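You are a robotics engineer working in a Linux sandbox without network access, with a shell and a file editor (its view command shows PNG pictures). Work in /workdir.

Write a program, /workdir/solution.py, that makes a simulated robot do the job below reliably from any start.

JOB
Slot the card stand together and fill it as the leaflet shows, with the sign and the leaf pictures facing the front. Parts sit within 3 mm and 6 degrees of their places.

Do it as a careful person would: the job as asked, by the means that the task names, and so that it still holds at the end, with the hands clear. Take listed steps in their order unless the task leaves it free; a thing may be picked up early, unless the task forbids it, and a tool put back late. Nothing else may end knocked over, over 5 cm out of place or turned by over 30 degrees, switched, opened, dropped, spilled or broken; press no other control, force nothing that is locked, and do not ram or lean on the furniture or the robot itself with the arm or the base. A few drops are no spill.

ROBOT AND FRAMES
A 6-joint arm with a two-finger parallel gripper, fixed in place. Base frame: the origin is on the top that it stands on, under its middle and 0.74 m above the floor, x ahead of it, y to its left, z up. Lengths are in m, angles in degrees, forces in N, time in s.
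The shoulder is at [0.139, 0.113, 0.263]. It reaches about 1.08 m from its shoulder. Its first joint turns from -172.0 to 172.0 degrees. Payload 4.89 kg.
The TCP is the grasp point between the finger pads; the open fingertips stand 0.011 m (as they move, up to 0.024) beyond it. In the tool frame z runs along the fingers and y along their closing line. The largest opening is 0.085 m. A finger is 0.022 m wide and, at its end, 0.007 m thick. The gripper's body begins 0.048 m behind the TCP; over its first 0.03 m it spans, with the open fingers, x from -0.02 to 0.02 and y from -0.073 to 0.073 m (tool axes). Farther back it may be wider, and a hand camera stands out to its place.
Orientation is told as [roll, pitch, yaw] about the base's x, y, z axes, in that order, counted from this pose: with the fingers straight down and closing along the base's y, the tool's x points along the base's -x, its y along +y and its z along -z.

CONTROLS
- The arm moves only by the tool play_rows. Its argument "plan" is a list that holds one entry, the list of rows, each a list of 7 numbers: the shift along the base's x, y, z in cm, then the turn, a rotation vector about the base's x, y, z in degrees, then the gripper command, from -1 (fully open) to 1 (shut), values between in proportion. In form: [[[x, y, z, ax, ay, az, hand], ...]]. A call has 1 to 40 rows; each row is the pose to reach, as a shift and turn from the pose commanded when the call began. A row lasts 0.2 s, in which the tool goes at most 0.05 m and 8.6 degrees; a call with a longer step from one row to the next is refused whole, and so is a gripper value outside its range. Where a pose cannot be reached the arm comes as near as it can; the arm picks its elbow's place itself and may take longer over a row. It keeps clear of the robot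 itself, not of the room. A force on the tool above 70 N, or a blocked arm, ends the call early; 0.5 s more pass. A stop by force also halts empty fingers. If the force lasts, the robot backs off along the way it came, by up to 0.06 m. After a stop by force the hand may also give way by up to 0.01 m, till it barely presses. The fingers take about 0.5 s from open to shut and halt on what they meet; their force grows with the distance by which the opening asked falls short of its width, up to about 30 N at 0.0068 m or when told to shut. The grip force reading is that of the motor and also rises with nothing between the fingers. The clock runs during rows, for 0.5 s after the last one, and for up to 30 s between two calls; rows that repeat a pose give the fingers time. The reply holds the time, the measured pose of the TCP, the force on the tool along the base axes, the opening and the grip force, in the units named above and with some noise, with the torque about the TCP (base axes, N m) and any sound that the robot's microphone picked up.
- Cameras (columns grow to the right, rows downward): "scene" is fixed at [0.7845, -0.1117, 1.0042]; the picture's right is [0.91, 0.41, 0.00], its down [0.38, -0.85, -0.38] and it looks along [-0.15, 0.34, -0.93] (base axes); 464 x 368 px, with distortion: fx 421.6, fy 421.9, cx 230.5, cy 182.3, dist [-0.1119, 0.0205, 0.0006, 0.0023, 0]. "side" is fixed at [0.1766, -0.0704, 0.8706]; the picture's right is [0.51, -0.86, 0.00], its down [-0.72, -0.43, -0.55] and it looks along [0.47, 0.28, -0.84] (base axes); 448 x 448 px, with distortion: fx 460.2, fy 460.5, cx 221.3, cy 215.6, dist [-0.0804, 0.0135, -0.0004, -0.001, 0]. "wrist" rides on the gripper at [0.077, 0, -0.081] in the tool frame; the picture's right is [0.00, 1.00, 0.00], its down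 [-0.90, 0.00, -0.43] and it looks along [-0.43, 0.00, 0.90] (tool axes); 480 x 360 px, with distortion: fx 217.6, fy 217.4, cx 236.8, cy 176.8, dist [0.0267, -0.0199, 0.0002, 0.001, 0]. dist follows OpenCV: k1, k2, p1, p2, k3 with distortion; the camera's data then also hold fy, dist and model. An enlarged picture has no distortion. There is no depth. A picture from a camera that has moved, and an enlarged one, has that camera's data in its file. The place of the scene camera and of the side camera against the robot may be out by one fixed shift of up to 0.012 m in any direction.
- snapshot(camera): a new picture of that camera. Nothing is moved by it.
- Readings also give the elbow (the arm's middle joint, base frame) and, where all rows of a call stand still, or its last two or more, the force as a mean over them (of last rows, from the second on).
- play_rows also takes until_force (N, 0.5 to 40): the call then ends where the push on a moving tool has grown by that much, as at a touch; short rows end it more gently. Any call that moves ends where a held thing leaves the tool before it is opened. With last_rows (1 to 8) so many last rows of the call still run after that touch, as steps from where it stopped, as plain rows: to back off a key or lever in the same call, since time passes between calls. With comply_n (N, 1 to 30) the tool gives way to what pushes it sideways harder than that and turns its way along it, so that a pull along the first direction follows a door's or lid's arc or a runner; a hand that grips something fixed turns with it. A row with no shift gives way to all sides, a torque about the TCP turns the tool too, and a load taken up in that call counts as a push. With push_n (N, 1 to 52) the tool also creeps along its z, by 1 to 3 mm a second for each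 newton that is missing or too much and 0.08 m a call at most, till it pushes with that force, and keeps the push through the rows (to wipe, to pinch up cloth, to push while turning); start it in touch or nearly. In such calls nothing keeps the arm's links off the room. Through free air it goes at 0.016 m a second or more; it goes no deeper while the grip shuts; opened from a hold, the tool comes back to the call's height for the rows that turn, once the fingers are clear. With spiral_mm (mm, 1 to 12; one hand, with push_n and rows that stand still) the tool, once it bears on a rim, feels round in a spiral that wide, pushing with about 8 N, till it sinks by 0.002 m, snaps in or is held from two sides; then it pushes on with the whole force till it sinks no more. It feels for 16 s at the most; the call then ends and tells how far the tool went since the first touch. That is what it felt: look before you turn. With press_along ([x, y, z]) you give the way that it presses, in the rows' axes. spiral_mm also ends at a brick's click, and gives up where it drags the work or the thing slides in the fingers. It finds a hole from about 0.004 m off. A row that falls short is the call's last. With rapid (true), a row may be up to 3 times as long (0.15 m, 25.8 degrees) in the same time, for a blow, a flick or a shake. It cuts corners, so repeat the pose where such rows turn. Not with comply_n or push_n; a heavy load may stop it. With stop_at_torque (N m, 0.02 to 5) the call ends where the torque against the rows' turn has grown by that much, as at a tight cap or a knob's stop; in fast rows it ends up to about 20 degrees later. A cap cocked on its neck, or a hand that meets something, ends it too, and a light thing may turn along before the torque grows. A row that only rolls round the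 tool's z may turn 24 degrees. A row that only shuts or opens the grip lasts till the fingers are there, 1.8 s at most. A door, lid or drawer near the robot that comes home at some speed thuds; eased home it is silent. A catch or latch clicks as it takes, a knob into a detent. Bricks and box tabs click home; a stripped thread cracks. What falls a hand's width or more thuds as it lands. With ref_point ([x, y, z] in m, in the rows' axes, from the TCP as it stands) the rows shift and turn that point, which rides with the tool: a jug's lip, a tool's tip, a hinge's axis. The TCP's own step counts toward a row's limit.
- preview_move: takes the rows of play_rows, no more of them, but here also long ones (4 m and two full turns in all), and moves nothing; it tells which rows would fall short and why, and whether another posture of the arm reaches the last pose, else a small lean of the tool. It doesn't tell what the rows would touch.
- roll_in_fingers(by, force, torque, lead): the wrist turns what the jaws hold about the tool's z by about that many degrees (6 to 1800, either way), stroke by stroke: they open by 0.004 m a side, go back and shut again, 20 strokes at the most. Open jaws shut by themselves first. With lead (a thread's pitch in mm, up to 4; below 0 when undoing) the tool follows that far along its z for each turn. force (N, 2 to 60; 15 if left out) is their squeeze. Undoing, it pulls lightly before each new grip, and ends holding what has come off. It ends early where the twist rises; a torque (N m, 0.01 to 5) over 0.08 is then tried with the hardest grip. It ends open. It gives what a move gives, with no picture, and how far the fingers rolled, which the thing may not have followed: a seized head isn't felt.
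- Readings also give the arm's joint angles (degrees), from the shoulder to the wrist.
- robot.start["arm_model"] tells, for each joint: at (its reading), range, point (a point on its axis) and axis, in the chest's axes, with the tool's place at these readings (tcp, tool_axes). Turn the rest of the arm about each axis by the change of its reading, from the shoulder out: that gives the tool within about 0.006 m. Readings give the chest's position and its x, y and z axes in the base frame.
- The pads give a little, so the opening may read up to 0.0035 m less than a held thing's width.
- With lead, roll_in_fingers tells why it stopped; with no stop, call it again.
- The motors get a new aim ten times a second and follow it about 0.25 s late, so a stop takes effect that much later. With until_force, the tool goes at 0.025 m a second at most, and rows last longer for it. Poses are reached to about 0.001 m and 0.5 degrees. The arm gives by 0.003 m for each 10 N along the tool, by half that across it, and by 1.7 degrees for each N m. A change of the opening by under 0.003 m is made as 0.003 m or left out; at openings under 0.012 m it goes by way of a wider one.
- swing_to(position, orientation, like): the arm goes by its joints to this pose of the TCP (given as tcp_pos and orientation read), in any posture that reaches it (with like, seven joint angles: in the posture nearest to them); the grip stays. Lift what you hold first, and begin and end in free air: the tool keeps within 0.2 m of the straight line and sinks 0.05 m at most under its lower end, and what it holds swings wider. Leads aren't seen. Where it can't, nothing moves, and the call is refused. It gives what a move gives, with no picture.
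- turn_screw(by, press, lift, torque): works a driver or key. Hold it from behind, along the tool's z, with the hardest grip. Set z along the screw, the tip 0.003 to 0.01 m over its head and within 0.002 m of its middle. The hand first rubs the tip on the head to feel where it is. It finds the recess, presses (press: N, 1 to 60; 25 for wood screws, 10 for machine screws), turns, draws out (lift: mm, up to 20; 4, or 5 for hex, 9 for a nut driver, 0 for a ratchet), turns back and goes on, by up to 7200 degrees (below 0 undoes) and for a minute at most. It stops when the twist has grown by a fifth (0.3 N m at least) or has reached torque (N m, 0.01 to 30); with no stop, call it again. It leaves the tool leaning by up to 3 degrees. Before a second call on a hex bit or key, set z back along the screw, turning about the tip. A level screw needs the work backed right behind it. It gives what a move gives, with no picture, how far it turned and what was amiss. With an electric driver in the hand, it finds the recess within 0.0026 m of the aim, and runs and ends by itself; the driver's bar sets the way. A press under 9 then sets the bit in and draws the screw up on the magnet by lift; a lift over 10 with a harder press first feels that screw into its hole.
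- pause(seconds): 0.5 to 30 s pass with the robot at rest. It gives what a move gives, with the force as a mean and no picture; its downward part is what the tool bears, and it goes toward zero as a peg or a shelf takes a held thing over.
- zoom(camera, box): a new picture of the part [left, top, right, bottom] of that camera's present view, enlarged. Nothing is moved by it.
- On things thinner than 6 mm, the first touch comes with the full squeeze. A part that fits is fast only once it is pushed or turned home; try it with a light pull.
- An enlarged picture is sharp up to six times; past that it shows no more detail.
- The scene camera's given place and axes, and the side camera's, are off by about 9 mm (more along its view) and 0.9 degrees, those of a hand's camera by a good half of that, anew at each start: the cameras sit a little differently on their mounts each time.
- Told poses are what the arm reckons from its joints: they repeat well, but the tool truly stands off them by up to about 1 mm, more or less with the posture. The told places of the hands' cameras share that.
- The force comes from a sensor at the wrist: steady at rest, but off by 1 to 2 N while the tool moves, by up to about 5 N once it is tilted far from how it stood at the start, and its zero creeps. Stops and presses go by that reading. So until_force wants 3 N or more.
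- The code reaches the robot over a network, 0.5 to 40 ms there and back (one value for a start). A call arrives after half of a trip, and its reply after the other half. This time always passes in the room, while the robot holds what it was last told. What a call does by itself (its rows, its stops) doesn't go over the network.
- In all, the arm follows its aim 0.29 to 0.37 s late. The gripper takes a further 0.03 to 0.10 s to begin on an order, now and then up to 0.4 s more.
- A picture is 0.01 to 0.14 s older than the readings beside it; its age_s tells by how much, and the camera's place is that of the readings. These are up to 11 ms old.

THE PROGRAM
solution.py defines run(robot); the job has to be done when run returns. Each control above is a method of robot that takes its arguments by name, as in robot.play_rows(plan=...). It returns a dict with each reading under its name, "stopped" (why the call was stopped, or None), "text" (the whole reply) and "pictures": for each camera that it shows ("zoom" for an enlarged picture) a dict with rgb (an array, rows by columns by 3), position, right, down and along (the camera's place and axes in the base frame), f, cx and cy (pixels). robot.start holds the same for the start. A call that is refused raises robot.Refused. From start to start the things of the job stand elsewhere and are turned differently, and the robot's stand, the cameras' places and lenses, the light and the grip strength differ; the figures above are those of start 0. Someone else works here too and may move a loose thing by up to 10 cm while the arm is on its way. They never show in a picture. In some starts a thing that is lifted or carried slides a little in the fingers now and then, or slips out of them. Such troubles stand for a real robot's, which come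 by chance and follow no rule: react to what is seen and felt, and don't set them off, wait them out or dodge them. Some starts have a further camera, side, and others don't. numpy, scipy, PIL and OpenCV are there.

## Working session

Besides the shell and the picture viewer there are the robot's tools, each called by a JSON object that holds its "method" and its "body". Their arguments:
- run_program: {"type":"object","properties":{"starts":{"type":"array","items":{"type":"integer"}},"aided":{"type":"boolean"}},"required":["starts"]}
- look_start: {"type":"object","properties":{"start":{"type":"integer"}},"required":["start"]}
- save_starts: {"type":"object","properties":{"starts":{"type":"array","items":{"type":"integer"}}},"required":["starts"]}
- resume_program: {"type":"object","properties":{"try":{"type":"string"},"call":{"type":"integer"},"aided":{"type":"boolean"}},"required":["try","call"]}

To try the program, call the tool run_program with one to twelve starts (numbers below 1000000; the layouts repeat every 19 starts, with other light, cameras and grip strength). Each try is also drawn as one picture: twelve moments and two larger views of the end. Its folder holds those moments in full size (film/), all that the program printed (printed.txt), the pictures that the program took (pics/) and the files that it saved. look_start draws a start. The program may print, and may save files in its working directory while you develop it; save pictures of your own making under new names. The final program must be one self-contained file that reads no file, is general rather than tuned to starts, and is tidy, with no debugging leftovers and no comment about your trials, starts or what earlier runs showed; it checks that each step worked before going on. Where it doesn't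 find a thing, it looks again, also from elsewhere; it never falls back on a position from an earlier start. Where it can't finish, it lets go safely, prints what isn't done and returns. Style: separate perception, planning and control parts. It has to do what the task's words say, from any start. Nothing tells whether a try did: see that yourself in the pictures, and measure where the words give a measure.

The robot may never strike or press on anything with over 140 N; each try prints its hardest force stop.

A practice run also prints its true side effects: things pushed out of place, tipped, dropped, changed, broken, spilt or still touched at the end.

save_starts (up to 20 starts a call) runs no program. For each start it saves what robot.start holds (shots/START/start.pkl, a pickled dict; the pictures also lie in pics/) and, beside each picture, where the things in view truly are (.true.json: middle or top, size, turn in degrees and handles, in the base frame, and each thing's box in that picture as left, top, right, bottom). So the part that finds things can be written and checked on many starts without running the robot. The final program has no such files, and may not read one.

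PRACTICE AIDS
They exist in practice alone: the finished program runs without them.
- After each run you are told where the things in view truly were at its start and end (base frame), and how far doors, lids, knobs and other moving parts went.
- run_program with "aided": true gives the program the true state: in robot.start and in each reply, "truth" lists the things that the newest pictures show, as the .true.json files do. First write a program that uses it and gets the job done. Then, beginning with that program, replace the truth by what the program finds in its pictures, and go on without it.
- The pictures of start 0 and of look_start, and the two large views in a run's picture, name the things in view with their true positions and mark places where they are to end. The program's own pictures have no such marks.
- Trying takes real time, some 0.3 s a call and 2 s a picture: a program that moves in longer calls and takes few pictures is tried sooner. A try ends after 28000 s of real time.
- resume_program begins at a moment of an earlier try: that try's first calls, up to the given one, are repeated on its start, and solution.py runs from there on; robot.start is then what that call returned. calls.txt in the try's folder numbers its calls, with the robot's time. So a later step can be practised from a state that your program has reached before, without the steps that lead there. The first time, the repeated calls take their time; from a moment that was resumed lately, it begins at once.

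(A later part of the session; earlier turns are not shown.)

```bash
cd /workdir && cat src/7_job.py
```

```text
# ======================================================================================
# Control: the job
# ======================================================================================

class Impasse(Exception):
    """The job can't go on."""


class Job:
    ATTEMPTS, MOVES = 14, 6
    FIRST_HEIGHT = 0.32
    CALIBRATION_VIEWS = [(0.27, 0, 0), (0.27, 0, 25), (0.27, 90, 25), (0.24, 90, -10), (0.27, 45, 20)]
    SIDES = [[(yaw, lean) for yaw in (75, 60, 45, 30) for lean in (10, 22, 32)],
             [(yaw, lean) for yaw in (5, -20) for lean in (10, 22, 32)],
             [(40, -14), (40, -4), (115, 10), (-50, 15), (40, 42)]]
    OVER_THE_KIT = [(-0.24, -0.02, 0.04), (0.24, -0.02, 0.04), (0, -0.05, 0.04), (0, 0.03, 0.15)]
    AROUND_THE_KIT = [(x, y, 0.04) for y in (0.15, -0.2) for x in (-0.25, 0.25)]
    PUSHES = [(0, 10, 2 * MM), (0, 16, 6 * MM), (2 * MM, 10, 6 * MM), (-2 * MM, 10, 6 * MM)]

    def __init__(self, robot):
        self.robot = robot
        self.arm = Arm(robot)
        self.eyes = Eyes(robot, self.arm)
        self.bench = Bench()
        self.home = self.arm.tool
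        self.load = None  # the part in the fingers
        self.grasp = None  # how it was taken
        self.held = None  # its pose in the tool's frame
        self.refusals = 0  # how often it didn't go in since it was taken

    def load_points(self):
        return np.zeros((0, 3)) if self.load is None else apply(self.held, self.load.shape.points[::2])

    def load_solid(self):
        return Solid() if self.load is None else self.load.shape.solid.at(self.held)

    def go(self, goal):
        height = self.FIRST_HEIGHT if self.bench.base is None else self.bench.top() + HOVER
        self.arm.travel(goal, lambda _: height, self.load_points())

    def viewpoints(self, target, choices):
        return viewpoints(self.arm.kinematics, target, yaw_of(self.bench.mat), choices)

    def room(self, part):
        return Room(self.arm.kinematics, self.bench, part)

    # Finding things

    def likely_spots(self):
        """Places to look for the base: those that the fixed cameras suggest, then all in reach."""
        for camera in ("scene", "side"):
            if camera in self.robot.start["pictures"]:
                picture = self.robot.snapshot(camera=camera)["pictures"][camera]
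                yield from (spot[:3, 3] for spot in spot_base(self.bench.base_shape, View(picture)))
        for radius, heading in grid([0.72, 0.47], steps(60 * DEG, 20 * DEG)):
            yield np.array([radius * np.cos(heading), radius * np.sin(heading), 10 * MM])

    def find_base(self):
        for spot in self.likely_spots():
            heading = np.arctan2(spot[1], spot[0])
            for tool in viewpoints(self.arm.kinematics, spot, heading, [(0.36, 0, 10), (0.36, 0, 25)])[:1]:
                self.go(tool)
                fit = find_stand(self.bench, [self.eyes.look()], pose(spot), 0.15, UNCALIBRATED)
                if fit:
                    self.bench.base = self.bench.mat = levelled(fit.pose)
                    return
        raise Setback("the base wasn't found")

    def calibrate(self):
        """Find how the hand camera sits by looking at the base from several sides."""
        bench, sightings, views = self.bench, [], []
        for tool in self.viewpoints(apply(bench.base, [0, 0, BASE_HEIGHT]), self.CALIBRATION_VIEWS):
            self.go(tool)
            view = self.eyes.look_at(apply(bench.base, bench.base_shape.points), margin=22)
            fit = find_stand(bench, [view], bench.base, 0.04, UNCALIBRATED)
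            if not fit:
                raise Setback("the base wasn't where it had been")
            sightings.append(fit.pose)
            views.append(view)
        if len(views) < 3:
            raise Setback("the base is out of reach")
        camera, fit = calibrate(bench.base_shape, views, sightings)
        if fit.support < 0.9:
            raise Setback("the views of the base don't agree")
        self.eyes.camera, bench.base, bench.mat = camera, fit.pose, fit.pose

    def look_around(self, points, distance, sides):
        """Views of these points from those sides that the arm reaches, with the fingers kept above the kit."""
        target, views = (points.min(0) + points.max(0)) / 2, []
        distance = max(distance, self.bench.top() + 0.15 - target[2]) + 0.06 * (self.load is not None)
        for side in sides:
            for tool in self.viewpoints(target, [(distance, yaw, lean) for yaw, lean in side])[:1]:
                self.go(tool)
                views.append(self.eyes.look_at(points, 8, self.load_solid()))
        return views

    def look_over(self, place, height):
        return self.look_around(apply(place, grid([-0.14, 0.14], [-0.13, 0.13], [height])), 0.36, self.SIDES)

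    def look_closely(self, part, frame):
        ahead = (yaw_of(frame @ pose(turn=[0, 0, np.pi / 2])) - yaw_of(self.bench.mat)) / DEG
        front = [(ahead + aside, lean) for lean in (15, 0) for aside in (0, 30, -30)] if part.printed else []
        return self.look_around(apply(frame, part.kind.corners), 0.25, self.SIDES + [front])

    def lookouts(self, hints=()):
        """Level poses to search around, with views of each; those near the hinted positions first."""
        mat = self.bench.mat
        hinted = [(*apply(inverse(mat), hint)[:2], 0.04) for hint in hints]
        inner = sorted(self.OVER_THE_KIT, key=lambda spot: math.dist(spot[:2], hinted[0][:2]) if hinted else 0)
        for x, y, height in inner[:2] + hinted + inner[2:] + self.AROUND_THE_KIT:
            place = mat @ pose([x, y, 0])
            views = self.look_over(place, height)
            if len(views) > 1:
                yield place, views

    def survey(self):
        self.find_base()
        self.calibrate()
        bench = self.bench
        for count, (place, views) in enumerate(self.lookouts(), 1):
            bench.first_views += views
            for part in bench.parts:
                if part.pose is None:
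                    part.pose = find_delivered(bench, part, views, place)
                    if part.pose is not None:
                        bench.holders.append((part.kind, levelled(part.pose)))
            if count >= len(self.OVER_THE_KIT) and all(part.pose is not None for part in bench.parts):
                return

    def lose(self, part, *positions):
        """Forget where a part is, and note where to look for it first."""
        part.hints = [*positions, apply(part.pose, part.kind.middle)]
        part.pose = None

    def search(self, part):
        fits = []
        for place, views in self.lookouts(part.hints):
            fit = find_fallen(self.bench, part, views, place)
            fit = fit and refit_fallen(self.bench, part, fit.pose, self.look_closely(part, fit.pose))
            if fit:
                fits.append(fit)
                if fit.merit > CONVINCING:
                    break
        if not fits:
            raise Impasse(f"the {part.name} wasn't found")
        part.pose, part.hints = max(fits, key=lambda each: each.merit).pose, []

    def sight_stand(self):
        """Measure the stand from where the hand is. Returns whether it showed where it had been."""
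        bench = self.bench
        view = self.eyes.look_at(apply(bench.base, bench.frame().points), 8, self.load_solid())
        fit = find_stand(bench, [view], bench.base, 0)
        if fit:
            bench.base = levelled(fit.pose)
        return fit is not None

    def search_stand(self):
        bench = self.bench
        for place, views in self.lookouts([bench.base[:3, 3]]):
            fit = find_stand(bench, views, place, LOOKOUT_REACH)
            if fit:
                bench.base = levelled(fit.pose)
                return
        raise Impasse("the stand wasn't found")

    # Taking and leaving parts

    def holds(self):
        return self.load is not None and -4 * MM < self.arm.width - self.grasp.width < 2.5 * MM

    def foiled(self, tool, reason, radius=8 * MM):
        """The setback at a tool pose near which no grasp shall be planned again."""
        self.bench.foiled.append((tool, radius))
        return Setback(reason)

    def approach(self, goal, near):
        """Go to a pose near the goal, and check that the arm got there."""
        self.go(near)
        if gap(self.arm.tool, near)[0] > 5 * MM:
            raise self.foiled(goal, "the arm fell short", 40 * MM)

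    def pick(self, part, grasp):
        arm, goal = self.arm, part.pose @ grasp.tool
        arm.opening = grasp.opening
        self.approach(goal, backed_off(goal, STAND_OFF))
        views = [self.eyes.look_at(apply(part.pose, part.kind.corners))]
        fit = fit_resting(part.shape, part.pose, views, IN_A_HOLDER, self.bench.things(part).solid)
        if fit.support < 0.55:
            self.lose(part)
            raise Setback(f"the {part.name} wasn't where it had been")
        part.pose = fit.pose
        goal = part.pose @ grasp.tool
        arm.move(backed_off(goal, 45 * MM))
        if arm.feel(goal, 8, step=5 * MM) and gap(arm.tool, goal)[0] > 3 * MM:
            arm.move(backed_off(goal, STAND_OFF))
            self.lose(part)
            raise self.foiled(goal, f"the fingers met something at the {part.name}")
        arm.move(goal)
        arm.set_opening(0)
        held = inverse(arm.tool) @ part.pose
        self.load, self.grasp, self.held, self.refusals = part, grasp, pinched(held) if grasp.by_faces else held, 0
        if not self.holds():
            raise self.foiled(goal, f"the fingers missed the {part.name}")
        arm.move(*way_out(self.bench, part, arm.tool, grasp.width), step=8 * MM)

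    def let_go(self):
        arm = self.arm
        arm.set_opening(min(max(arm.width, self.grasp.width) + RELEASE, FULL_OPENING))
        self.load = None
        arm.move(backed_off(arm.tool, STAND_OFF / 2), raised(backed_off(arm.tool, STAND_OFF / 2), STAND_OFF / 2))

    def measure_load(self):
        views = self.eyes.look_at_ends(self.load.shape.at(self.arm.tool @ self.held))
        fit = fit_held(self.load, self.held, views)
        if fit.support > 0.6 and (self.grasp.by_faces or gap(fit.pose, self.held)[1] > 3 * DEG):
            self.held = fit.pose

    def close_in(self, goal):
        """Come to just above a pose in short moves, each of which takes out the error of the last."""
        for above in np.array([12, 7, 4, 2.5]) * MM:
            if self.arm.feel(raised(goal, above), 8, step=5 * MM):
                return

    def set_down(self, place):
        """Leave the load at this pose. Where it bears too high, as on a holder, try a little aside."""
        arm, part = self.arm, self.load
        self.approach(place @ self.grasp.tool, raised(place @ inverse(self.held), HOVER))
        self.measure_load()
        goal = place @ inverse(self.held)
        for aside in np.array([0, 1, -1, 2, -2]) * MM:
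            target = shifted(goal, aside * place[:3, 1])
            self.close_in(raised(target, HOLDER_HEIGHT + 2 * MM))
            if not arm.feel(raised(target, 4 * MM), 4, step=5 * MM):
                arm.feel(raised(target, -12 * MM), 4, step=1 * MM)
            if arm.tool[2, 3] < goal[2, 3] + 12 * MM:
                break
        part.pose = place
        self.let_go()
        fit = refit_fallen(self.bench, part, place, self.look_closely(part, place))
        if fit is None:
            self.lose(part)
            raise Setback(f"the {part.name} didn't stay as it was set down")
        part.pose = fit.pose

    def put_aside(self):
        """Set the load down on a free spot, upright if that can be done."""
        room, grasp = self.room(self.load), replace(self.grasp, tool=inverse(self.held))
        attitudes = UPRIGHT + FLAT + ON_END + [self.arm.tool @ self.held]
        places = [place for attitude in attitudes for place in room.on_board(attitude)]
        places = (room.in_holders(np.eye(4)) if self.load.kind is SIDE else []) + places
        place = next((place for place in places if room.allows(place, grasp)), None)
        if place is None:
            raise Impasse(f"there is no room to set the {self.load.name} down")
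        self.set_down(place)

    def shove(self, part):
        """Slide a part that the hand can't get at into the open."""
        arm, push = self.arm, self.room(part).shove(part.pose)
        if push is None:
            raise Impasse(f"the hand can't get at the {part.name}")
        start, end = push
        arm.opening = 0
        self.go(raised(start, STAND_OFF))
        self.lose(part)
        if not arm.feel(start, 6, step=5 * MM):
            arm.feel(end, 8)
        arm.move(raised(blend(arm.tool, start, 0.1), STAND_OFF))

    def fetch(self, part):
        """Take a part so that it can go to its seat, standing it up first if need be."""
        for _ in range(self.MOVES):
            for lost in self.bench.parts:
                if lost.pose is None and (lost is part or lost.hints):
                    self.search(lost)
            if self.bench.is_seated(part, part.pose):
                return
            grasp = self.room(part).seat_grasp(part.pose)
            if grasp:
                self.pick(part, grasp)
                return
            move = next_move(self.arm.kinematics, self.bench, part)
            if move:
                thing, grasp, place = move
                self.pick(thing, grasp)
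                self.set_down(place)
            else:
                self.shove(part)
        raise Setback(f"the {part.name} isn't upright yet")

    # Putting parts on the stand

    def seat_tool(self):
        """The tool's pose at which the load is in its seat."""
        return self.bench.base @ self.load.seat @ inverse(self.held)

    def hover_tool(self):
        return raised(self.seat_tool(), self.load.kind.entry + HOVER)

    def cross(self):
        """Bring the load by a low way to above its seat, higher than anything on the stand."""
        drop = -(self.load_points() @ self.seat_tool()[2, :3]).min()
        goal = lifted(self.arm.kinematics, self.hover_tool(), self.bench.top() + HOVER + drop)
        self.arm.travel(goal, partial(self.bench.skyline, self.load), self.load_points())

    def carry(self):
        """Bring the load close over its seat, and measure it and the stand from the same spot."""
        self.cross()
        if not self.sight_stand():
            self.search_stand()
            self.cross()
        self.arm.move(self.hover_tool())
        self.measure_load()
        self.sight_stand()

    def insert(self):
        """Lower the load until it bears. Where that is too high, push harder, then a little aside."""
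        arm, part, goal = self.arm, self.load, self.seat_tool()
        self.refusals += 1
        self.close_in(raised(goal, part.kind.entry))
        for aside, force, tolerance in self.PUSHES:
            target = shifted(goal, aside * (self.bench.base @ part.seat)[:3, 0])
            if aside:
                arm.feel(raised(target, arm.tool[2, 3] - goal[2, 3] + 3 * MM), 8)
            if not self.holds():
                raise Setback(f"the {part.name} slipped out")
            bears = arm.feel(raised(target, -16 * MM), force, step=3 * MM)
            if bears and arm.tool[2, 3] < goal[2, 3] + tolerance:
                return
        arm.move(raised(arm.tool, part.kind.entry), step=8 * MM)
        raise Setback(f"the {part.name} didn't go in")

    def confirm(self, part):
        """See whether a part that has been let go is in its seat; in doubt, look from other sides."""
        seat = part.pose = self.bench.base @ part.seat
        if not (seems_seated(self.bench, part, [self.eyes.look_at(apply(seat, part.kind.corners))])
                or seems_seated(self.bench, part, self.look_closely(part, seat))):
            self.lose(part)
            raise Setback(f"the {part.name} isn't in its place")

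    def tidy_hand(self, part):
        """After a setback, keep hold only of this part, and only in a grip that may yet seat it."""
        if self.load is not None and not self.holds():
            self.lose(self.load, self.arm.tool[:3, 3])
            self.let_go()
        if self.load is not None and not (self.load is part and self.grasp.by_faces and self.refusals < 2
                                          and slant(inverse(self.held)) < 45 * DEG):
            self.put_aside()

    def install(self, part):
        self.tidy_hand(part)
        if self.load is None:
            self.fetch(part)
        if self.load is part:
            self.carry()
            self.insert()
            self.let_go()
            self.confirm(part)
        self.bench.placed.append(part)

    def persist(self, step, *arguments):
        """Do a step, and begin it anew after each setback."""
        for _ in range(self.ATTEMPTS):
            try:
                return step(*arguments)
            except (Setback, self.robot.Refused) as setback:
                print(f"Setback: {setback}")
        raise Impasse("there were too many setbacks")

    def withdraw(self):
        """Set down what is still in the fingers, if need be on the spot, and take the hand away."""
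        troubles = Setback, Impasse, self.robot.Refused
        with contextlib.suppress(*troubles):
            if self.holds():
                self.put_aside()
        with contextlib.suppress(*troubles):
            if self.holds():
                self.arm.feel(raised(self.arm.tool, self.bench.floor - self.arm.tool[2, 3]), 4)
                self.let_go()
            self.go(self.home)

    def run(self):
        bench = self.bench
        try:
            self.persist(self.survey)
            for part in bench.parts:
                self.persist(self.install, part)
        except Impasse as impasse:
            left = ", ".join(part.name for part in bench.parts if part not in bench.placed)
            print(f"Stopped, because {impasse}. Not in place: {left}.")
        finally:
            self.withdraw()


def run(robot):
    Job(robot).run()
```

```bash
cd /workdir && cat src/0_head.py src/1_geometry.py src/2_kit.py
```

```text
"""Slot the card stand together and fill it as its leaflet shows.

Perception fits polyhedral models of the parts to edges in the pictures, planning picks grasps
and paths that the arm reaches without touching anything, and control plays them with force
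guards. Lengths are in metres and angles in radians unless a name says otherwise; a pose is a
4 x 4 matrix.
"""
import contextlib
import copy
import itertools
import math
from dataclasses import dataclass, field, replace
from functools import cached_property, lru_cache, partial

import cv2
import numpy as np
from scipy.ndimage import gaussian_filter1d
from scipy.optimize import least_squares
from scipy.spatial import ConvexHull, KDTree
from scipy.spatial.transform import Rotation

MM = 0.001
DEG = np.pi / 180


# ======================================================================================
# Geometry
# ======================================================================================

def pose(position=(0, 0, 0), turn=(0, 0, 0)):
    """The pose with this position and rotation vector."""
    result = np.eye(4)
    result[:3, :3] = cv2.Rodrigues(np.array(turn, float))[0]
    result[:3, 3] = position
    return result


def pose_from(position, y, z):
    """The pose with this position and these two axes."""
    result = pose(position)
    result[:3, :3] = np.array([np.cross(y, z), y, z]).T
    return result


def shifted(frame, shift):
    """A pose moved along the axes that it is given in."""
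    return pose(shift) @ frame


def raised(frame, height):
    return shifted(frame, [0, 0, height])


def backed_off(tool, distance):
    return tool @ pose([0, 0, -distance])


def inverse(frame):
    result = np.eye(4)
    result[:3, :3] = frame[:3, :3].T
    result[:3, 3] = -frame[:3, :3].T @ frame[:3, 3]
    return result


def apply(frame, points):
    return np.asarray(points) @ frame[:3, :3].T + frame[:3, 3]


def turn_of(frame):
    return Rotation.from_matrix(frame[:3, :3]).as_rotvec()


def yaw_of(frame):
    return np.arctan2(frame[1, 0], frame[0, 0])


def levelled(frame):
    return pose(frame[:3, 3], [0, 0, yaw_of(frame)])


def gap(first, second):
    """Distance and angle between two poses."""
    change = inverse(first) @ second
    return np.linalg.norm(change[:3, 3]), np.linalg.norm(turn_of(change))


def blend(first, second, share):
    """The pose that share of the way from one pose to another."""
    result = pose(turn=share * turn_of(second @ inverse(first))) @ first
    result[:3, 3] = first[:3, 3] + share * (second[:3, 3] - first[:3, 3])
    return result


def unit(vectors):
    return vectors / np.maximum(np.linalg.norm(vectors, axis=-1, keepdims=True), 1e-12)


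def frame_along(position, direction):
    """A pose at this position with its x along the direction."""
    axis = unit(np.cross([1, 0, 0], direction) + [0, 0, 1e-9])
    return pose(position, axis * np.arccos(np.clip(direction[0], -1, 1)))


def grid(*axes):
    """All combinations of the values along these axes, one to a row."""
    return np.stack(np.meshgrid(*axes, indexing="ij"), -1).reshape(-1, len(axes))


def steps(reach, step):
    """Evenly spaced values from -reach to reach, zero among them."""
    count = int(round(reach / step))
    return step * np.arange(-count, count + 1)


class Solid:
    """A union of convex pieces, each a set of half spaces (normal, offset)."""
    PLANES = 12

    def __init__(self, planes=None):
        self.planes = np.zeros((0, self.PLANES, 4)) if planes is None else planes

    @classmethod
    def hull(cls, points):
        planes = np.unique(ConvexHull(points).equations.round(7), axis=0)
        return cls(np.resize(planes, (cls.PLANES, 4))[None])

    @classmethod
    def box(cls, low, high):
        return cls.hull(grid(*zip(low, high)))

    @classmethod
    def union(cls, solids):
        return cls(np.concatenate([cls().planes] + [solid.planes for solid in solids]))

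    def at(self, frame):
        normals = self.planes[..., :3] @ frame[:3, :3].T
        offsets = self.planes[..., 3] - normals @ frame[:3, 3]
        return Solid(np.concatenate([normals, offsets[..., None]], -1))

    def heights(self, points):
        """How far each point lies outside each plane of each piece."""
        return np.tensordot(points, self.planes[..., :3], (-1, -1)) + self.planes[..., 3]

    def clearance(self, points):
        """A lower bound on each point's distance from the solid; negative inside it."""
        return self.heights(points).max(-1).min(-1, initial=np.inf)

    def hides(self, points, eye):
        """Which points have the solid between them and the eye."""
        start, end = self.heights(points), self.heights(eye)
        crossing = start / np.where(abs(start - end) < 1e-12, 1e-12, start - end)
        enters = np.where(start > 0, np.where(end > 0, 2, crossing), 0).max(-1)
        leaves = np.where((start <= 0) & (end > 0), crossing, 1).min(-1)
        return (enters < leaves).any(-1)


class Shape:
    """Points on a part's edges, and the solid that the part fills.

    For each point, `edges` holds its place, the edge's direction, the normals of the two faces
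    that meet there, and the vectors that span these two faces. The edges are rounded by `radius`.
    """

    def __init__(self, edges, solid, radius=0.0):
        self.edges, self.solid, self.radius = edges, solid, radius
        self.points, self.tangents = edges[:, 0], edges[:, 1]
        self.normals, self.spans = edges[:, 2:4], edges[:, 4:6]

    @classmethod
    def union(cls, shapes):
        return cls(np.concatenate([shape.edges for shape in shapes]),
                   Solid.union(shape.solid for shape in shapes))

    @property
    def directions(self):
        """The axis that each point's edge runs most nearly along."""
        return abs(self.tangents).argmax(1)

    def at(self, frame):
        edges = self.edges @ frame[:3, :3].T
        edges[:, 0] += frame[:3, 3]
        return Shape(edges, self.solid.at(frame), self.radius)

    def only(self, chosen):
        return Shape(self.edges[chosen], self.solid, self.radius)

    def clearance(self, other):
        """About how far two shapes are apart; negative where one reaches into the other."""
        return min(self.solid.clearance(other.points).min(), other.solid.clearance(self.points).min())

    def seen_from(self, eye):
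        """The shape with its points moved to where the rounded edges show from there."""
        corner = self.normals.sum(1)
        sight = eye - self.points
        grazing = unit(np.cross(self.tangents, sight))
        grazing *= np.sign((grazing * corner).sum(1))[:, None]
        crease = (np.einsum("nfk,nk->nf", self.normals, sight) > 0).all(1)
        edges = self.edges.copy()
        edges[:, 0] += self.radius * (np.where(crease[:, None], unit(corner), grazing) - corner)
        return Shape(edges, self.solid)


def edge_points(start, end, normals, spans):
    """Rows of Shape.edges along one straight edge."""
    length = np.linalg.norm(end - start)
    count = int(np.clip(length / (3.5 * MM), 4, 24)) if length > 4 * MM else 0
    rim = 1.5 * MM / length
    return [[start + share * (end - start), unit(end - start), *normals, *spans]
            for share in np.linspace(rim, 1 - rim, count)]


def plate(outline, thickness, radius=0.0):
    """A plate in the x-z plane with this anticlockwise outline, which has no overhangs in z."""
    corners = np.array([[x, 0, z] for x, z in outline], float)
    across = np.array([0, thickness, 0])
    runs = np.roll(corners, -1, 0) - corners
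    outward = unit(np.cross([0, 1, 0], runs))
    edges = []
    for i, corner in enumerate(corners):
        for face in (-1, 1):
            start = corner + face * across / 2
            edges += edge_points(start, start + runs[i], [outward[i], face * unit(across)],
                                 [-face * across, -10 * MM * outward[i]])
        if np.cross(runs[i - 1], runs[i])[1] < 0:
            edges += edge_points(corner - across / 2, corner + across / 2,
                                 [outward[i - 1], outward[i]], [-runs[i - 1], runs[i]])
    cuts = np.unique(corners[abs(runs[:, 0]) < 1e-9, 0].round(7))
    pieces = []
    for left, right in zip(cuts, cuts[1:]):
        column = []
        for corner, run in zip(corners, runs):
            low, high = sorted([corner[0], corner[0] + run[0]])
            if min(high, right) - max(low, left) > 1e-6:
                column += [corner + run * (x - corner[0]) / run[0]
                           for x in (max(low, left), min(high, right))]
        pieces.append(Solid.hull(np.vstack([column - across / 2, column + across / 2])))
    return Shape(np.array(edges), Solid.union(pieces), radius)


def block(length, thickness, height, radius=0.0):
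    end = length / 2
    return plate([(-end, 0), (end, 0), (end, height), (-end, height)], thickness, radius)


# ======================================================================================
# The kit and its leaflet
# ======================================================================================
# A part's own frame lies at the middle of its foot with z up. Sides, rails and boxes run along
# their x; a side rises toward +x, and the front of the base, a rail or a box is at -y.

PLY = 6 * MM
BASE_WIDTH, BASE_DEPTH, BASE_HEIGHT = 160 * MM, 163 * MM, 30 * MM
RUNNER_LOW, RUNNER_HIGH = np.array([[60, -76, 0], [72, 76, 18]]) * MM
SLOT_WIDTH = 6.5 * MM
SLOT_PLAY = 0.35 * MM
SIDE_OFFSET, SIDE_SETBACK = 36 * MM, 7 * MM
SIDE_LENGTH, SIDE_HEIGHT = 130 * MM, 132 * MM
TABS = ((-51.5 * MM, -33.5 * MM), (13.5 * MM, 49.5 * MM))
TAB_DEPTH = 11 * MM
FIRST_NOTCH, STEP_RUN, STEP_RISE = -53 * MM, 26 * MM, 20 * MM
NOTCH_FLOOR, NOTCH_DEPTH, NOTCH_WIDTH = 20 * MM, 12 * MM, 6.7 * MM
LEAD_IN = 1.5 * MM
RAIL_LENGTH, RAIL_HEIGHT, RAIL_CORNER, RAIL_NOTCH = 136 * MM, 60 * MM, 5 * MM, 8 * MM
BOX_LENGTH, BOX_THICKNESS, BOX_HEIGHT = 108 * MM, 15 * MM, 78 * MM
PLY_RADIUS, BOX_RADIUS = 0.3 * MM, 1.4 * MM
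HOLDER_HEIGHT, BATTEN = 16 * MM, 5 * MM
BOARD_LOW, BOARD_HIGH = np.array([[-380, -188], [380, 142]]) * MM  # round the base as it is delivered
BOARD_THICKNESS = 9 * MM
LEAFLET_ZONE = Solid.hull([(x, y, z) for x in (-1, 1) for y, z in ((0.16, 0), (0.25, 0.28), (1, 0.28), (1, 0))])


def base_shape():
    up = np.array([0, 0, 1.0])
    half = np.array([BASE_WIDTH / 2, BASE_DEPTH / 2])
    rims = [(-half, half, 9 * MM, 1)]
    for x, (front, back) in itertools.product((-SIDE_OFFSET, SIDE_OFFSET), TABS):
        rims.append(([x - SLOT_WIDTH / 2, SIDE_SETBACK + front - SLOT_PLAY],
                     [x + SLOT_WIDTH / 2, SIDE_SETBACK + back + SLOT_PLAY], 0, -1))
    edges = []
    for low, high, rounding, outside in rims:
        corners = np.array([[low[0], low[1], BASE_HEIGHT], [high[0], low[1], BASE_HEIGHT],
                            [high[0], high[1], BASE_HEIGHT], [low[0], high[1], BASE_HEIGHT]])
        for start, end in zip(corners, np.roll(corners, -1, 0)):
            along = unit(end - start)
            wall = outside * np.cross(along, up)
            edges += edge_points(start + rounding * along, end - rounding * along,
                                 [up, wall], [-20 * MM * wall, -20 * MM * up])
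    inner, outer = SIDE_OFFSET - SLOT_WIDTH / 2, SIDE_OFFSET + SLOT_WIDTH / 2
    strips = [Solid.box([left, -half[1], RUNNER_HIGH[2]], [right, half[1], BASE_HEIGHT])
              for left, right in ((-half[0], -outer), (-inner, inner), (outer, half[0]))]
    runners = [Solid.box(RUNNER_LOW * [side, 1, 1], RUNNER_HIGH * [side, 1, 1]) for side in (-1, 1)]
    return Shape(np.array(edges), Solid.union(strips + runners))


def side_shape():
    end = SIDE_LENGTH / 2
    outline = [(-end, TAB_DEPTH)]
    for front, back in TABS:
        outline += [(front, TAB_DEPTH), (front, 0), (back, 0), (back, TAB_DEPTH)]
    outline += [(end, TAB_DEPTH), (end, SIDE_HEIGHT)]
    for level in range(4, -1, -1):
        front = FIRST_NOTCH + level * STEP_RUN - NOTCH_WIDTH / 2
        back = front + NOTCH_WIDTH
        floor = NOTCH_FLOOR + level * STEP_RISE
        low, high = floor + NOTCH_DEPTH, floor + NOTCH_DEPTH + STEP_RISE
        outline += [(back + LEAD_IN, high), (back, high - LEAD_IN), (back, floor),
                    (front, floor), (front, low - LEAD_IN), (front - LEAD_IN, low)]
    return plate(outline + [(-end, NOTCH_FLOOR + NOTCH_DEPTH)], PLY, PLY_RADIUS)


def rail_shape():
    end = RAIL_LENGTH / 2
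    outline = [(-end, 0)]
    for middle in (-SIDE_OFFSET, SIDE_OFFSET):
        left, right = middle - NOTCH_WIDTH / 2, middle + NOTCH_WIDTH / 2
        outline += [(left, 0), (left, RAIL_NOTCH), (right, RAIL_NOTCH), (right, 0)]
    outline += [(end, 0), (end, RAIL_HEIGHT - RAIL_CORNER), (end - RAIL_CORNER, RAIL_HEIGHT),
                (RAIL_CORNER - end, RAIL_HEIGHT), (-end, RAIL_HEIGHT - RAIL_CORNER)]
    return plate(outline, PLY, PLY_RADIUS)


def holder_shape(length, height, thickness):
    """The two battens between which a part of this thickness stands when it is delivered."""
    batten = block(length, BATTEN, height)
    return Shape.union([batten.at(pose([0, side * (thickness + 1 * MM + BATTEN) / 2, 0])) for side in (-1, 1)])


@dataclass(eq=False)
class Kind:
    """What parts of one shape have in common."""
    shape: Shape
    holder: Shape
    entry: float  # how far above its place on the stand it may first meet the stand
    pinch: tuple  # x and z of the point on its faces that the fingertips go down to

    @cached_property
    def size(self):
        return np.ptp(self.shape.points, axis=0)

    @property
    def slotted(self):
        return self.size[1] < SLOT_WIDTH

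    @property
    def symmetric(self):
        return self.pinch[0] == 0

    @cached_property
    def exposed(self):
        """Its shape without the edges that a holder would cover."""
        x, _, z = self.shape.points.T
        return self.shape.only((z > HOLDER_HEIGHT) | (abs(x) > 0.44 * self.size[0]))

    @cached_property
    def corners(self):
        return self.shape.points[ConvexHull(self.shape.points).vertices]

    @property
    def middle(self):
        return np.array([0, 0, self.size[2] / 2])

    def outline(self, face):
        """The edges round its front (-1) or back (1) face."""
        return self.shape.only(self.shape.normals[:, 1, 1] * face > 0.9)

    def turned_over(self, frame, axis):
        """A pose turned by half about an axis through the part's middle."""
        middle = pose(self.middle)
        return frame @ middle @ pose(turn=np.pi * np.eye(3)[axis]) @ inverse(middle)


SIDE = Kind(side_shape(), holder_shape(100 * MM, 18 * MM, PLY), TAB_DEPTH, (10 * MM, 58 * MM))
RAIL = Kind(rail_shape(), holder_shape(50 * MM, 14 * MM, PLY), NOTCH_DEPTH + STEP_RISE, (0, RAIL_HEIGHT - 20 * MM))
BOX = Kind(block(BOX_LENGTH, BOX_THICKNESS, BOX_HEIGHT, BOX_RADIUS), holder_shape(60 * MM, 18 * MM, BOX_THICKNESS),
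           RAIL_HEIGHT - RAIL_NOTCH - NOTCH_DEPTH, (0, BOX_HEIGHT - 18 * MM))


@dataclass(eq=False)
class Part:
    """A part of the kit, with what is known of its whereabouts."""
    name: str
    kind: Kind
    colour: str
    seat: np.ndarray  # its place on the finished stand, in the base's frame
    pose: np.ndarray = None
    hints: list = field(default_factory=list)  # positions near which it was lost

    @property
    def shape(self):
        return self.kind.shape

    @property
    def printed(self):
        return self.colour != "wood"

    @property
    def rim_colours(self):
        return {self.colour, "wood"} if self.kind.slotted else {self.colour}


def leaflet():
    """The parts in the order in which the leaflet puts them on the base."""
    foot = BASE_HEIGHT - TAB_DEPTH

    def notch(level):
        return np.array([0, SIDE_SETBACK + FIRST_NOTCH + level * STEP_RUN, foot + NOTCH_FLOOR + level * STEP_RISE])

    parts = [Part(f"{name} stepped side", SIDE, "wood", pose([x, SIDE_SETBACK, foot], [0, 0, 90 * DEG]))
             for name, x in (("right", SIDE_OFFSET), ("left", -SIDE_OFFSET))]
    parts += [Part(f"plain rail {level}" if level else "sign rail", RAIL, "wood" if level else "teal",
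                   pose(notch(level) - [0, 0, RAIL_NOTCH])) for level in range(5)]
    parts += [Part(f"{colour} card box", BOX, colour, pose(notch(level) + [0, STEP_RUN / 2, NOTCH_DEPTH + STEP_RISE]))
              for level, colour in enumerate(("red", "yellow", "green", "purple"))]
    return parts


class Bench:
    """What is known of the things on the table."""

    def __init__(self):
        self.base_shape = base_shape()
        self.base = None
        self.mat = None  # where the base stood at first, amid the kit
        self.parts = leaflet()
        self.placed = []
        self.holders = []  # for each, the kind of part that it takes and its pose
        self.first_views = []  # of the kit as it was laid out
        self.foiled = []  # tool poses that were tried and didn't work, each with a radius to shun

    @property
    def floor(self):
        return self.base[2, 3]

    def pose_of(self, part):
        return self.base @ part.seat if part in self.placed else part.pose

    def is_seated(self, part, frame):
        """Whether a part at this pose is in its place on the stand, with some tolerance to spare."""
        middle = pose(part.kind.middle)
        ways = [frame] if part.printed or not part.kind.symmetric else [frame, part.kind.turned_over(frame, 2)]
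        gaps = [gap(way @ middle, self.base @ part.seat @ middle) for way in ways]
        return any(distance < 2.5 * MM and angle < 4 * DEG for distance, angle in gaps)

    def frame(self):
        """The base with the slotted parts on it so far, in the base's frame."""
        parts = [part.shape.at(part.seat) for part in self.placed if part.kind.slotted]
        return Shape.union([self.base_shape] + parts)

    def stand(self):
        """The same with the boxes on it as well, which hide some of its edges."""
        frame = self.frame()
        boxes = [part.shape.solid.at(part.seat) for part in self.placed if not part.kind.slotted]
        return Shape(frame.edges, Solid.union([frame.solid] + boxes))

    def things(self, *without):
        """All that has been found, but for these parts."""
        parts = [part.shape.at(self.pose_of(part)) for part in self.parts
                 if part not in without and self.pose_of(part) is not None]
        holders = [kind.holder.at(frame) for kind, frame in self.holders]
        return Shape.union([self.base_shape.at(self.base)] + holders + parts)

    def top(self):
        """The height of the tallest thing that the kit puts in the hand's way."""
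        return max(self.floor + SIDE_HEIGHT, self.things().points[:, 2].max())

    def skyline(self, load, points):
        """The height at which each point of the hand and its load clears the things near it."""
        tops = self.things(load).points[::2]
        away = np.linalg.norm(points[:, None, :2] - tops[:, :2], axis=2)
        return (tops[:, 2] + 25 * MM - 2 * np.maximum(away - 30 * MM, 0)).max(1)

    def insets(self, points):
        """How far these points lie inside the rim of the kit's board, as seen from above."""
        flat = apply(inverse(self.mat), points)[..., :2]
        return np.minimum(flat - BOARD_LOW, BOARD_HIGH - flat).min(-1)

    def altitudes(self, points, margin=0.0):
        """How high these points are above the board, or above the table if not inset by that margin."""
        return points[..., 2] - self.floor + BOARD_THICKNESS * (self.insets(points) < margin)


# ======================================================================================
# The hand
# ======================================================================================

FULL_OPENING, FINGER_WIDTH = 85 * MM, 22 * MM
FINGERS_DOWN = np.diag([-1.0, 1, -1, 1])
CAMERA_PLACE, CAMERA_SLANT = np.array([77, 0, -81]) * MM, 25.5 * DEG
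CAMERA_CORNER = np.array([105, 0, -75]) * MM


def fingertip(opening):
    """How far the fingertips stand beyond the TCP."""
    return 24 * MM - 13 * MM * (opening / FULL_OPENING) ** 2.6


@lru_cache
def finger_hulls(opening):
    """Corner points of the convex pieces of the fingers and the palm, in the tool frame."""
    def band(half_width, inner, outer, *heights):
        return MM * grid([-half_width, half_width], [inner, outer], heights)

    pad, tip = opening / 2 / MM, fingertip(opening) / MM
    pieces = [band(11.5, pad, pad + 8, tip - 38, tip),
              band(8, pad + 7, pad + 15, tip - 42, tip - 9),
              np.vstack([band(14, pad + 7, pad + 28, tip - 39), band(14, 52, 66 + pad / 5, -55)]),
              np.vstack([band(20, pad + 3, pad + 21, tip - 42), band(20, 5, 22, -70)]),
              band(24, 0, 40, -90, -48)]
    return np.array([piece * [1, side, 1] for piece in pieces for side in (-1, 1)])


@lru_cache
def finger_solid(opening):
    return Solid.union(Solid.hull(piece) for piece in finger_hulls(opening))


def pinched(held):
    """A part's pose in the tool's frame once the pads have squared up and centred its faces."""
    normal = held[:3, 1] * np.sign(held[1, 1])
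    result = held.copy()
    result[:3, :3] = pose(turn=np.cross(normal, [0, 1, 0]))[:3, :3] @ held[:3, :3]
    result[1, 3] = 0
    return result
```

```bash
cd /workdir && cat src/3_view.py src/6_control.py
```

```text
# ======================================================================================
# Perception: pictures and model fitting
# ======================================================================================

GAMMA = 2.2
DIRECTIONS = 12
COLOURS = {  # hue from and to in degrees, saturation from and to
    "wood": (6, 58, 0.14, 0.72), "red": (-22, 12, 0.5, 1), "yellow": (35, 62, 0.6, 1),
    "green": (70, 145, 0.28, 1), "purple": (255, 325, 0.28, 1), "teal": (150, 202, 0.27, 1)}


def distance_to(mask):
    return cv2.distanceTransform((~mask).astype(np.uint8), cv2.DIST_L2, 3)


def direction_bin(normals):
    return np.round(np.arctan2(normals[..., 1], normals[..., 0]) * DIRECTIONS / np.pi).astype(int) % DIRECTIONS


def told_pose(picture):
    axes = np.array([picture["right"], picture["down"], picture["along"]], float).T
    return pose(picture["position"], Rotation.from_matrix(axes).as_rotvec())


class View:
    """A picture with its camera; a hand camera and the solid that blinds it ride on a tool pose."""

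    def __init__(self, picture, tool=None, camera=np.eye(4), blind=Solid()):
        self.tool = told_pose(picture) if tool is None else tool
        self.pose = self.tool @ camera
        self.blind = blind.at(self.tool)
        self.rgb = np.ascontiguousarray(picture["rgb"])
        self.size = np.array(self.rgb.shape[1::-1])
        self.focal = np.array([picture["f"], picture.get("fy", picture["f"])], float)
        self.centre = np.array([picture["cx"], picture["cy"]], float)
        self.lens = np.array(picture.get("dist", np.zeros(5)), float)
        self.sought = set(COLOURS)  # the colours whose edges count
        self.stale = np.zeros((DIRECTIONS, 1, 1), np.uint8)  # for each direction, where edges don't count

    @property
    def eye(self):
        return self.pose[:3, 3]

    def pixels(self, seen):
        """Where points given in the camera's own frame lie in the picture."""
        flat = np.clip(seen[..., :2] / np.maximum(seen[..., 2:], 1e-4), -1.6, 1.6)
        if self.lens.any():
            k1, k2, p1, p2, k3 = self.lens
            x, y = flat[..., 0], flat[..., 1]
            r2 = np.minimum(x * x + y * y, 2.2)
            scale = 1 + r2 * (k1 + r2 * (k2 + r2 * k3))
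            flat = np.stack([x * scale + 2 * p1 * x * y + p2 * (r2 + 2 * x * x),
                             y * scale + 2 * p2 * x * y + p1 * (r2 + 2 * y * y)], -1)
        return flat * self.focal + self.centre

    def project(self, points):
        return self.pixels(apply(inverse(self.pose), points))

    def rays(self, pixels):
        """The lines of sight through these pixels, leaving the lens's distortion aside."""
        flat = (pixels - self.centre) / self.focal
        return unit(flat @ self.pose[:3, :2].T + self.pose[:3, 2])

    def contains(self, pixels, border=0):
        return ((pixels >= border) & (pixels <= self.size - 1 - border)).all(-1)

    def look_up(self, image, pixels):
        """The values of an image, or a stack of them, at the nearest pixels."""
        column, row = np.moveaxis(np.clip(np.round(pixels), 0, self.size - 1).astype(int), -1, 0)
        return image[..., row, column]

    @cached_property
    def hsv(self):
        return cv2.cvtColor(cv2.GaussianBlur(self.rgb.astype(np.float32) / 255, (0, 0), 0.7), cv2.COLOR_RGB2HSV)

    def coloured(self, *colours):
        """Which pixels have one of these colours."""
        hue, saturation, value = np.moveaxis(self.hsv, -1, 0)
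        return np.any([((hue - first) % 360 < last - first) & (saturation >= palest) & (saturation <= deepest)
                       for first, last, palest, deepest in map(COLOURS.get, colours)], 0) & (value > 0.1)

    @cached_property
    def edge_distances(self):
        """For each direction, the distance in pixels to the nearest edge of a coloured thing."""
        smooth = cv2.GaussianBlur(self.rgb.astype(np.float32), (0, 0), 0.8)
        slopes = np.stack([cv2.Sobel(smooth, cv2.CV_32F, 1, 0), cv2.Sobel(smooth, cv2.CV_32F, 0, 1)], -1)
        channel = (slopes ** 2).sum(-1).argmax(-1)
        slopes = np.take_along_axis(slopes, channel[..., None, None], 2)[:, :, 0]
        edges = cv2.Canny(slopes[..., 0].astype(np.int16), slopes[..., 1].astype(np.int16),
                          26, 44, L2gradient=True) > 0
        bins = direction_bin(slopes)
        edges &= distance_to(self.coloured(*self.sought)) < 2.5
        edges &= np.take_along_axis(self.stale, bins[None], 0)[0] == 0
        return np.array([distance_to(edges & ((bins - k + 1) % DIRECTIONS <= 2)) for k in range(DIRECTIONS)])

    def without(self, known, earlier=(), sought=COLOURS):
        """The same view without the edges of known things, and those that it showed earlier too."""
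        view = copy.copy(self)
        vars(view).pop("edge_distances", None)
        view.sought, view.stale = set(sought), np.zeros((DIRECTIONS, *self.rgb.shape[:2]), np.uint8)
        shown = known.only(~known.solid.hides(known.points + 0.3 * MM * known.normals.sum(1), self.eye))
        shown = shown.only(self.contains(self.project(shown.points)))
        starts, ends = (self.project(shown.points + way * shown.tangents).round().astype(int).tolist()
                        for way in (-3 * MM, 3 * MM))
        for start, end, direction in zip(starts, ends, direction_bin(self.across(shown.points, shown.tangents)[1])):
            for near in (-1, 0, 1):
                cv2.line(view.stale[(direction + near) % DIRECTIONS], start, end, 1, 3)
        for old in earlier:
            if np.less(gap(old.pose, self.pose), [4 * MM, 2 * DEG]).all():
                sights = self.eye + 0.4 * self.rays(np.indices(self.size).T)
                view.stale |= old.look_up(old.edge_distances, old.project(sights)) < 2
        return view

    def segments(self, zone, count):
        """The end points of the boldest straight edges in front of a zone."""
        found = [cv2.createLineSegmentDetector().detect(self.rgb[..., channel].copy())[0] for channel in (0, 2)]
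        ends = np.concatenate([np.zeros((0, 1, 4))] + [lines for lines in found if lines is not None]).reshape(-1, 2, 2)
        runs = ends[:, 1] - ends[:, 0]
        normals, lengths = unit(runs @ [[0, 1], [-1, 0]]), np.linalg.norm(runs, axis=1)
        pixels = np.linspace(ends[:, 0], ends[:, 1], 9)
        fresh = (self.sees(pixels) & (self.edge_misses(pixels, normals) < 2)).mean(0) > 0.5
        fresh &= (lengths > 12) & zone.hides(self.eye + self.rays(ends.mean(1)), self.eye)
        image = np.log(np.moveaxis(self.rgb, 2, 0) + 20.0)
        rises = (self.look_up(image, pixels + 2 * normals) - self.look_up(image, pixels - 2 * normals)).mean(1)
        boldness = abs(rises).max(0) * np.sqrt(lengths)
        return ends[fresh][np.argsort(-boldness[fresh])[:count]]

    def edge_misses(self, pixels, normals):
        """The distance from each pixel to the nearest edge with about that normal."""
        column, row = np.moveaxis(np.clip(np.round(pixels), 0, self.size - 1).astype(int), -1, 0)
        return self.edge_distances[direction_bin(normals), row, column]

    @cached_property
    def open_sight(self):
        """Which pixels look past the hand and its load."""
        coarse = grid(np.arange(3, self.size[1], 6), np.arange(3, self.size[0], 6))[:, ::-1]
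        hidden = self.blind.hides(self.eye + self.rays(coarse), self.eye).reshape(len(np.unique(coarse[:, 1])), -1)
        hidden = cv2.dilate(hidden.astype(np.uint8), np.ones((3, 3)))
        return cv2.resize(hidden, tuple(self.size), interpolation=cv2.INTER_NEAREST) == 0

    def sees(self, pixels):
        return self.contains(pixels, 2) & self.look_up(self.open_sight, pixels)

    def scale(self, points):
        """Pixels to a metre at these points."""
        return self.focal[0] / np.maximum(apply(inverse(self.pose), points)[..., 2], 1e-3)

    def across(self, points, tangents):
        """The pixels of edge points and the edges' normals in the picture."""
        pixels = self.project(points)
        along = unit(self.project(points + 0.1 * MM * tangents) - pixels)
        return pixels, np.stack([-along[..., 1], along[..., 0]], -1)

    def visible(self, shape, others=Solid()):
        """Which of a placed shape's edge points show as edges of their own."""
        pixels, normals = self.across(shape.points, shape.tangents)
        sight = unit(self.eye - shape.points)
        squareness = np.einsum("nfk,nk->nf", shape.normals, sight)
        facing = squareness > 0
        widths = abs(np.einsum("nfk,nk->nf", self.project(shape.points[:, None] + shape.spans)
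                               - pixels[:, None], normals))
        crowded = ((widths < 3) & (facing.all(1)[:, None] | (facing & (squareness < 0.08)))).any(1)
        end_on = abs((shape.tangents * sight).sum(1)) > 0.992
        shown = facing.any(1) & ~crowded & ~end_on & self.contains(pixels, 4)
        lifted = shape.points[shown] + 0.3 * MM * shape.normals[shown].sum(1)
        shown[shown] = ~Solid.union([shape.solid, others, self.blind]).hides(lifted, self.eye)
        return shown

    def find_edges(self, pixels, normals, reach):
        """Offsets along the normals to the nearest clear edge within reach; NaN if there is none."""
        spacing, flank = 0.5, 5
        half = int(np.ceil(reach / spacing)) + flank + 1
        offsets = spacing * np.arange(-half, half + 1)
        line = pixels[:, None] + offsets[:, None] * normals[:, None]
        along = np.stack([normals[:, 1], -normals[:, 0]], -1)[:, None]
        image = self.rgb.astype(np.float32)
        profile = np.mean([cv2.remap(image, (line + k * along).astype(np.float32), None,
                                     cv2.INTER_LINEAR, borderMode=cv2.BORDER_REPLICATE)
                           for k in (-1, 0, 1)], 0)
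        slope = np.linalg.norm(gaussian_filter1d(profile, 1.6, axis=1, order=1), axis=2) / spacing
        peaks = (slope >= np.roll(slope, 1, 1)) & (slope > np.roll(slope, -1, 1))
        peaks &= (slope > 3) & (abs(offsets) <= reach)
        merit = peaks * np.sqrt(slope) * np.exp(-(offsets / reach) ** 2)
        best = np.clip(merit.argmax(1), flank, 2 * half - flank)
        window = best[:, None] + np.arange(-flank, flank + 1)
        light = (profile[np.arange(len(best))[:, None], window] / 255) ** GAMMA
        step = light[:, -1] - light[:, 0]
        risen = np.einsum("nsc,nc->ns", light - light[:, :1], step) / ((step ** 2).sum(1)[:, None] + 1e-9)
        correction = spacing * (flank + 0.5 - np.clip(risen, -0.2, 1.2).sum(1))
        return np.where(peaks.any(1), offsets[best] + np.clip(correction, -1, 1), np.nan)


@dataclass
class Fit:
    """A fitted pose and how well the pictures bear it out."""
    pose: np.ndarray
    support: float  # the share of the visible edge points that lie on edges
    count: int  # how many these are
    merit: float  # grows with each point that lies closely on an edge, falls with each that doesn't

    @classmethod
    def judged(cls, frame, errors, directions):
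        """The fit with these errors, in units of their noise. Each direction of edge counts alike."""
        errors = np.nan_to_num(abs(errors), nan=9)
        weights = np.minimum(16 / np.bincount(directions)[directions], 1)
        return cls(frame, weights @ (errors < 2.5) / max(weights.sum(), 1), int((errors < 2.5).sum()),
                   weights @ (np.exp(-errors ** 2 / 4) - 0.4))


@dataclass
class Match:
    """Edge points of a shape, and the pixels of the edges that were found for them in a view."""
    view: View
    edges: Shape
    targets: np.ndarray
    normals: np.ndarray
    noise: np.ndarray
    windows: np.ndarray

    def misses(self, part, camera):
        pixels = self.view.pixels(apply(inverse(camera) @ part, self.edges.points))
        return ((pixels - self.targets) * self.normals).sum(1)


def adjust(shape, views, arrange, spread, others=Solid(), reaches=(3 * MM, 1.5 * MM), slack=0.1 * MM):
    """Find the parameters that lay a shape's edges on those in the views.

    arrange(parameters, view) gives the poses of the shape and of the camera. The parameters
    begin at zero and are expected within `spread`. Edges are sought within each of the `reaches`
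    in turn, and last within the `slack` by which model and views may disagree.
    Returns the parameters and the fit.
    """
    spread, slack = np.asarray(spread, float), np.hypot(slack, 0.12 * shape.radius)
    parameters = np.zeros(len(spread))
    left, directions = np.zeros(0), np.zeros(0, int)

    def misses(values):
        return np.concatenate([match.misses(*arrange(values, match.view)) for match in matches])

    for reach in (*reaches, 0):
        matches = []
        for view in views:
            part, view.pose = arrange(parameters, view)
            placed = shape.at(part)
            shown = view.visible(placed, others)
            if shown.any():
                edges = shape.only(shown).seen_from(apply(inverse(part), view.eye))
                placed = edges.at(part)
                pixels, normals = view.across(placed.points, placed.tangents)
                scale = view.scale(placed.points)
                window = max(2.5, max(reach, 2.5 * slack) * np.median(scale))
                targets = pixels + view.find_edges(pixels, normals, window)[:, None] * normals
                matches.append(Match(view, edges, targets, normals,
                                     np.hypot(0.35, slack * scale), np.full(len(scale), window)))
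        if not matches:
            break
        noise = np.concatenate([match.noise for match in matches])
        windows = np.concatenate([match.windows for match in matches])
        for narrowing in (1, 0.7, 0.5, 0.5):
            errors = misses(parameters)
            found = np.isfinite(errors)
            slopes = np.stack([(misses(parameters + 1e-5 * axis) - errors) / 1e-5
                               for axis in np.eye(len(spread))], 1)[found]
            limit = np.maximum(3.5 * noise, 1.5 * narrowing * windows)[found]
            weights = np.maximum(1 - (errors[found] / limit) ** 2, 0) ** 2 / noise[found] ** 2 / 4
            parameters -= np.linalg.solve(slopes.T * weights @ slopes + np.diag(spread ** -2),
                                          slopes.T * weights @ errors[found] + parameters / spread ** 2)
        left = misses(parameters) / noise
        directions = np.concatenate([match.edges.directions for match in matches])
    for view in views:
        part, view.pose = arrange(parameters, view)
    return parameters, Fit.judged(part, left, directions)


def fit_pose(shape, guess, views, spread, **options):
    """Refine a shape's pose; spread is the leeway along and about the shape's own axes."""
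    def arrange(values, view):
        return guess @ pose(values[:3], values[3:]), view.pose

    return adjust(shape, views, arrange, spread, **options)[1]



# ======================================================================================
# Control: the arm and its camera
# ======================================================================================

class Setback(Exception):
    """A step didn't work, and may work when it is begun anew."""


class Arm:
    """Moves the tool by poses in the base frame and keeps the newest reading."""
    MOST_ROWS = 40

    def __init__(self, robot):
        self.robot = robot
        self.kinematics = Kinematics(robot.start)
        self.reading = robot.start
        self.opening = self.width

    @property
    def tool(self):
        return pose(self.reading["tcp_pos"]) @ orientation_of(self.reading)

    @property
    def width(self):
        return self.reading["width"]

    def play(self, poses, **options):
        """Play the poses as rows. Returns whether they ran to their end."""
        command = float(np.clip(1 - 2 * self.opening / FULL_OPENING, -1, 1))
        start = self.tool
        for first in range(0, len(poses), self.MOST_ROWS):
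            chunk = poses[first:first + self.MOST_ROWS]
            rows = [[*(100 * (goal[:3, 3] - start[:3, 3])).tolist(),
                     *(turn_of(goal @ inverse(start)) / DEG).tolist(), command] for goal in chunk]
            self.reading = self.robot.play_rows(plan=[rows], **options)
            if self.reading["stopped"]:
                return False
            start = chunk[-1]
        return True

    def move(self, *waypoints, step=30 * MM):
        """Move through free air."""
        poses = path_poses(self.tool, waypoints, step, 6 * DEG)
        if not self.play(poses + poses[-1:]):
            raise Setback(self.reading["stopped"])

    def feel(self, goal, force, step=4 * MM):
        """Move slowly toward a pose. Returns whether the tool met something on the way."""
        poses = path_poses(self.tool, [goal], step, 3 * DEG)
        return not self.play(poses + poses[-1:], until_force=force)

    def travel(self, goal, skyline, load):
        """Go to a pose, crossing with the hand and the points of its load above a skyline."""
        self.move(*route(self.kinematics, self.tool, goal, hand_outline(self.opening, load), skyline))

    def set_opening(self, opening):
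        self.opening = opening
        self.play([self.tool] * 3)


class Eyes:
    """Takes pictures with the hand camera, and knows how that camera sits on the tool."""

    def __init__(self, robot, arm):
        self.robot, self.arm = robot, arm
        self.sample = robot.start["pictures"]["wrist"]
        self.told = inverse(arm.tool) @ told_pose(self.sample)
        self.camera = self.told

    def view_of(self, picture, load=Solid()):
        """The tool's position is taken from the arm's reading, its turn from the finer camera data."""
        tool = told_pose(picture) @ inverse(self.told)
        tool[:3, 3] = self.arm.tool[:3, 3]
        return View(picture, tool, self.camera, Solid.union([finger_solid(self.arm.width), load]))

    def expected(self):
        """The camera as it now stands, without a new picture."""
        return View(self.sample, self.arm.tool, self.camera, finger_solid(self.arm.width))

    def look(self):
        return self.view_of(self.robot.snapshot(camera="wrist")["pictures"]["wrist"])

    def look_at(self, points, margin=15, load=Solid()):
        """A picture that is enlarged as far as these points, with a margin in pixels, allow.

        `load` is a held solid in the tool's frame, past which the camera has to look.
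        """
        view = self.expected()
        pixels = np.clip(view.project(points), 0, view.size)
        low, high = pixels.min(0) - margin, pixels.max(0) + margin
        size = view.size * np.clip(((high - low) / view.size).max(), 1 / 5, 0.95)
        corner = np.clip((low + high - size) / 2, 0, view.size - size)
        box = np.r_[corner, corner + size].round().astype(int).tolist()
        return self.view_of(self.robot.zoom(camera="wrist", box=box)["pictures"]["zoom"], load)

    def look_at_ends(self, shape):
        """Enlarged pictures of a held plate's ends, with room for it to have slid in the fingers."""
        local = shape.at(inverse(self.arm.tool))
        shown = self.expected().visible(shape) & (local.directions == 1)
        ends = [shape.points[shown & side] for side in (local.points[:, 0] > 0, local.points[:, 0] <= 0)]
        return [self.look_at(np.vstack([end, end - [0, 0, 20 * MM]]), 28) for end in ends if len(end)] or [self.look()]
```

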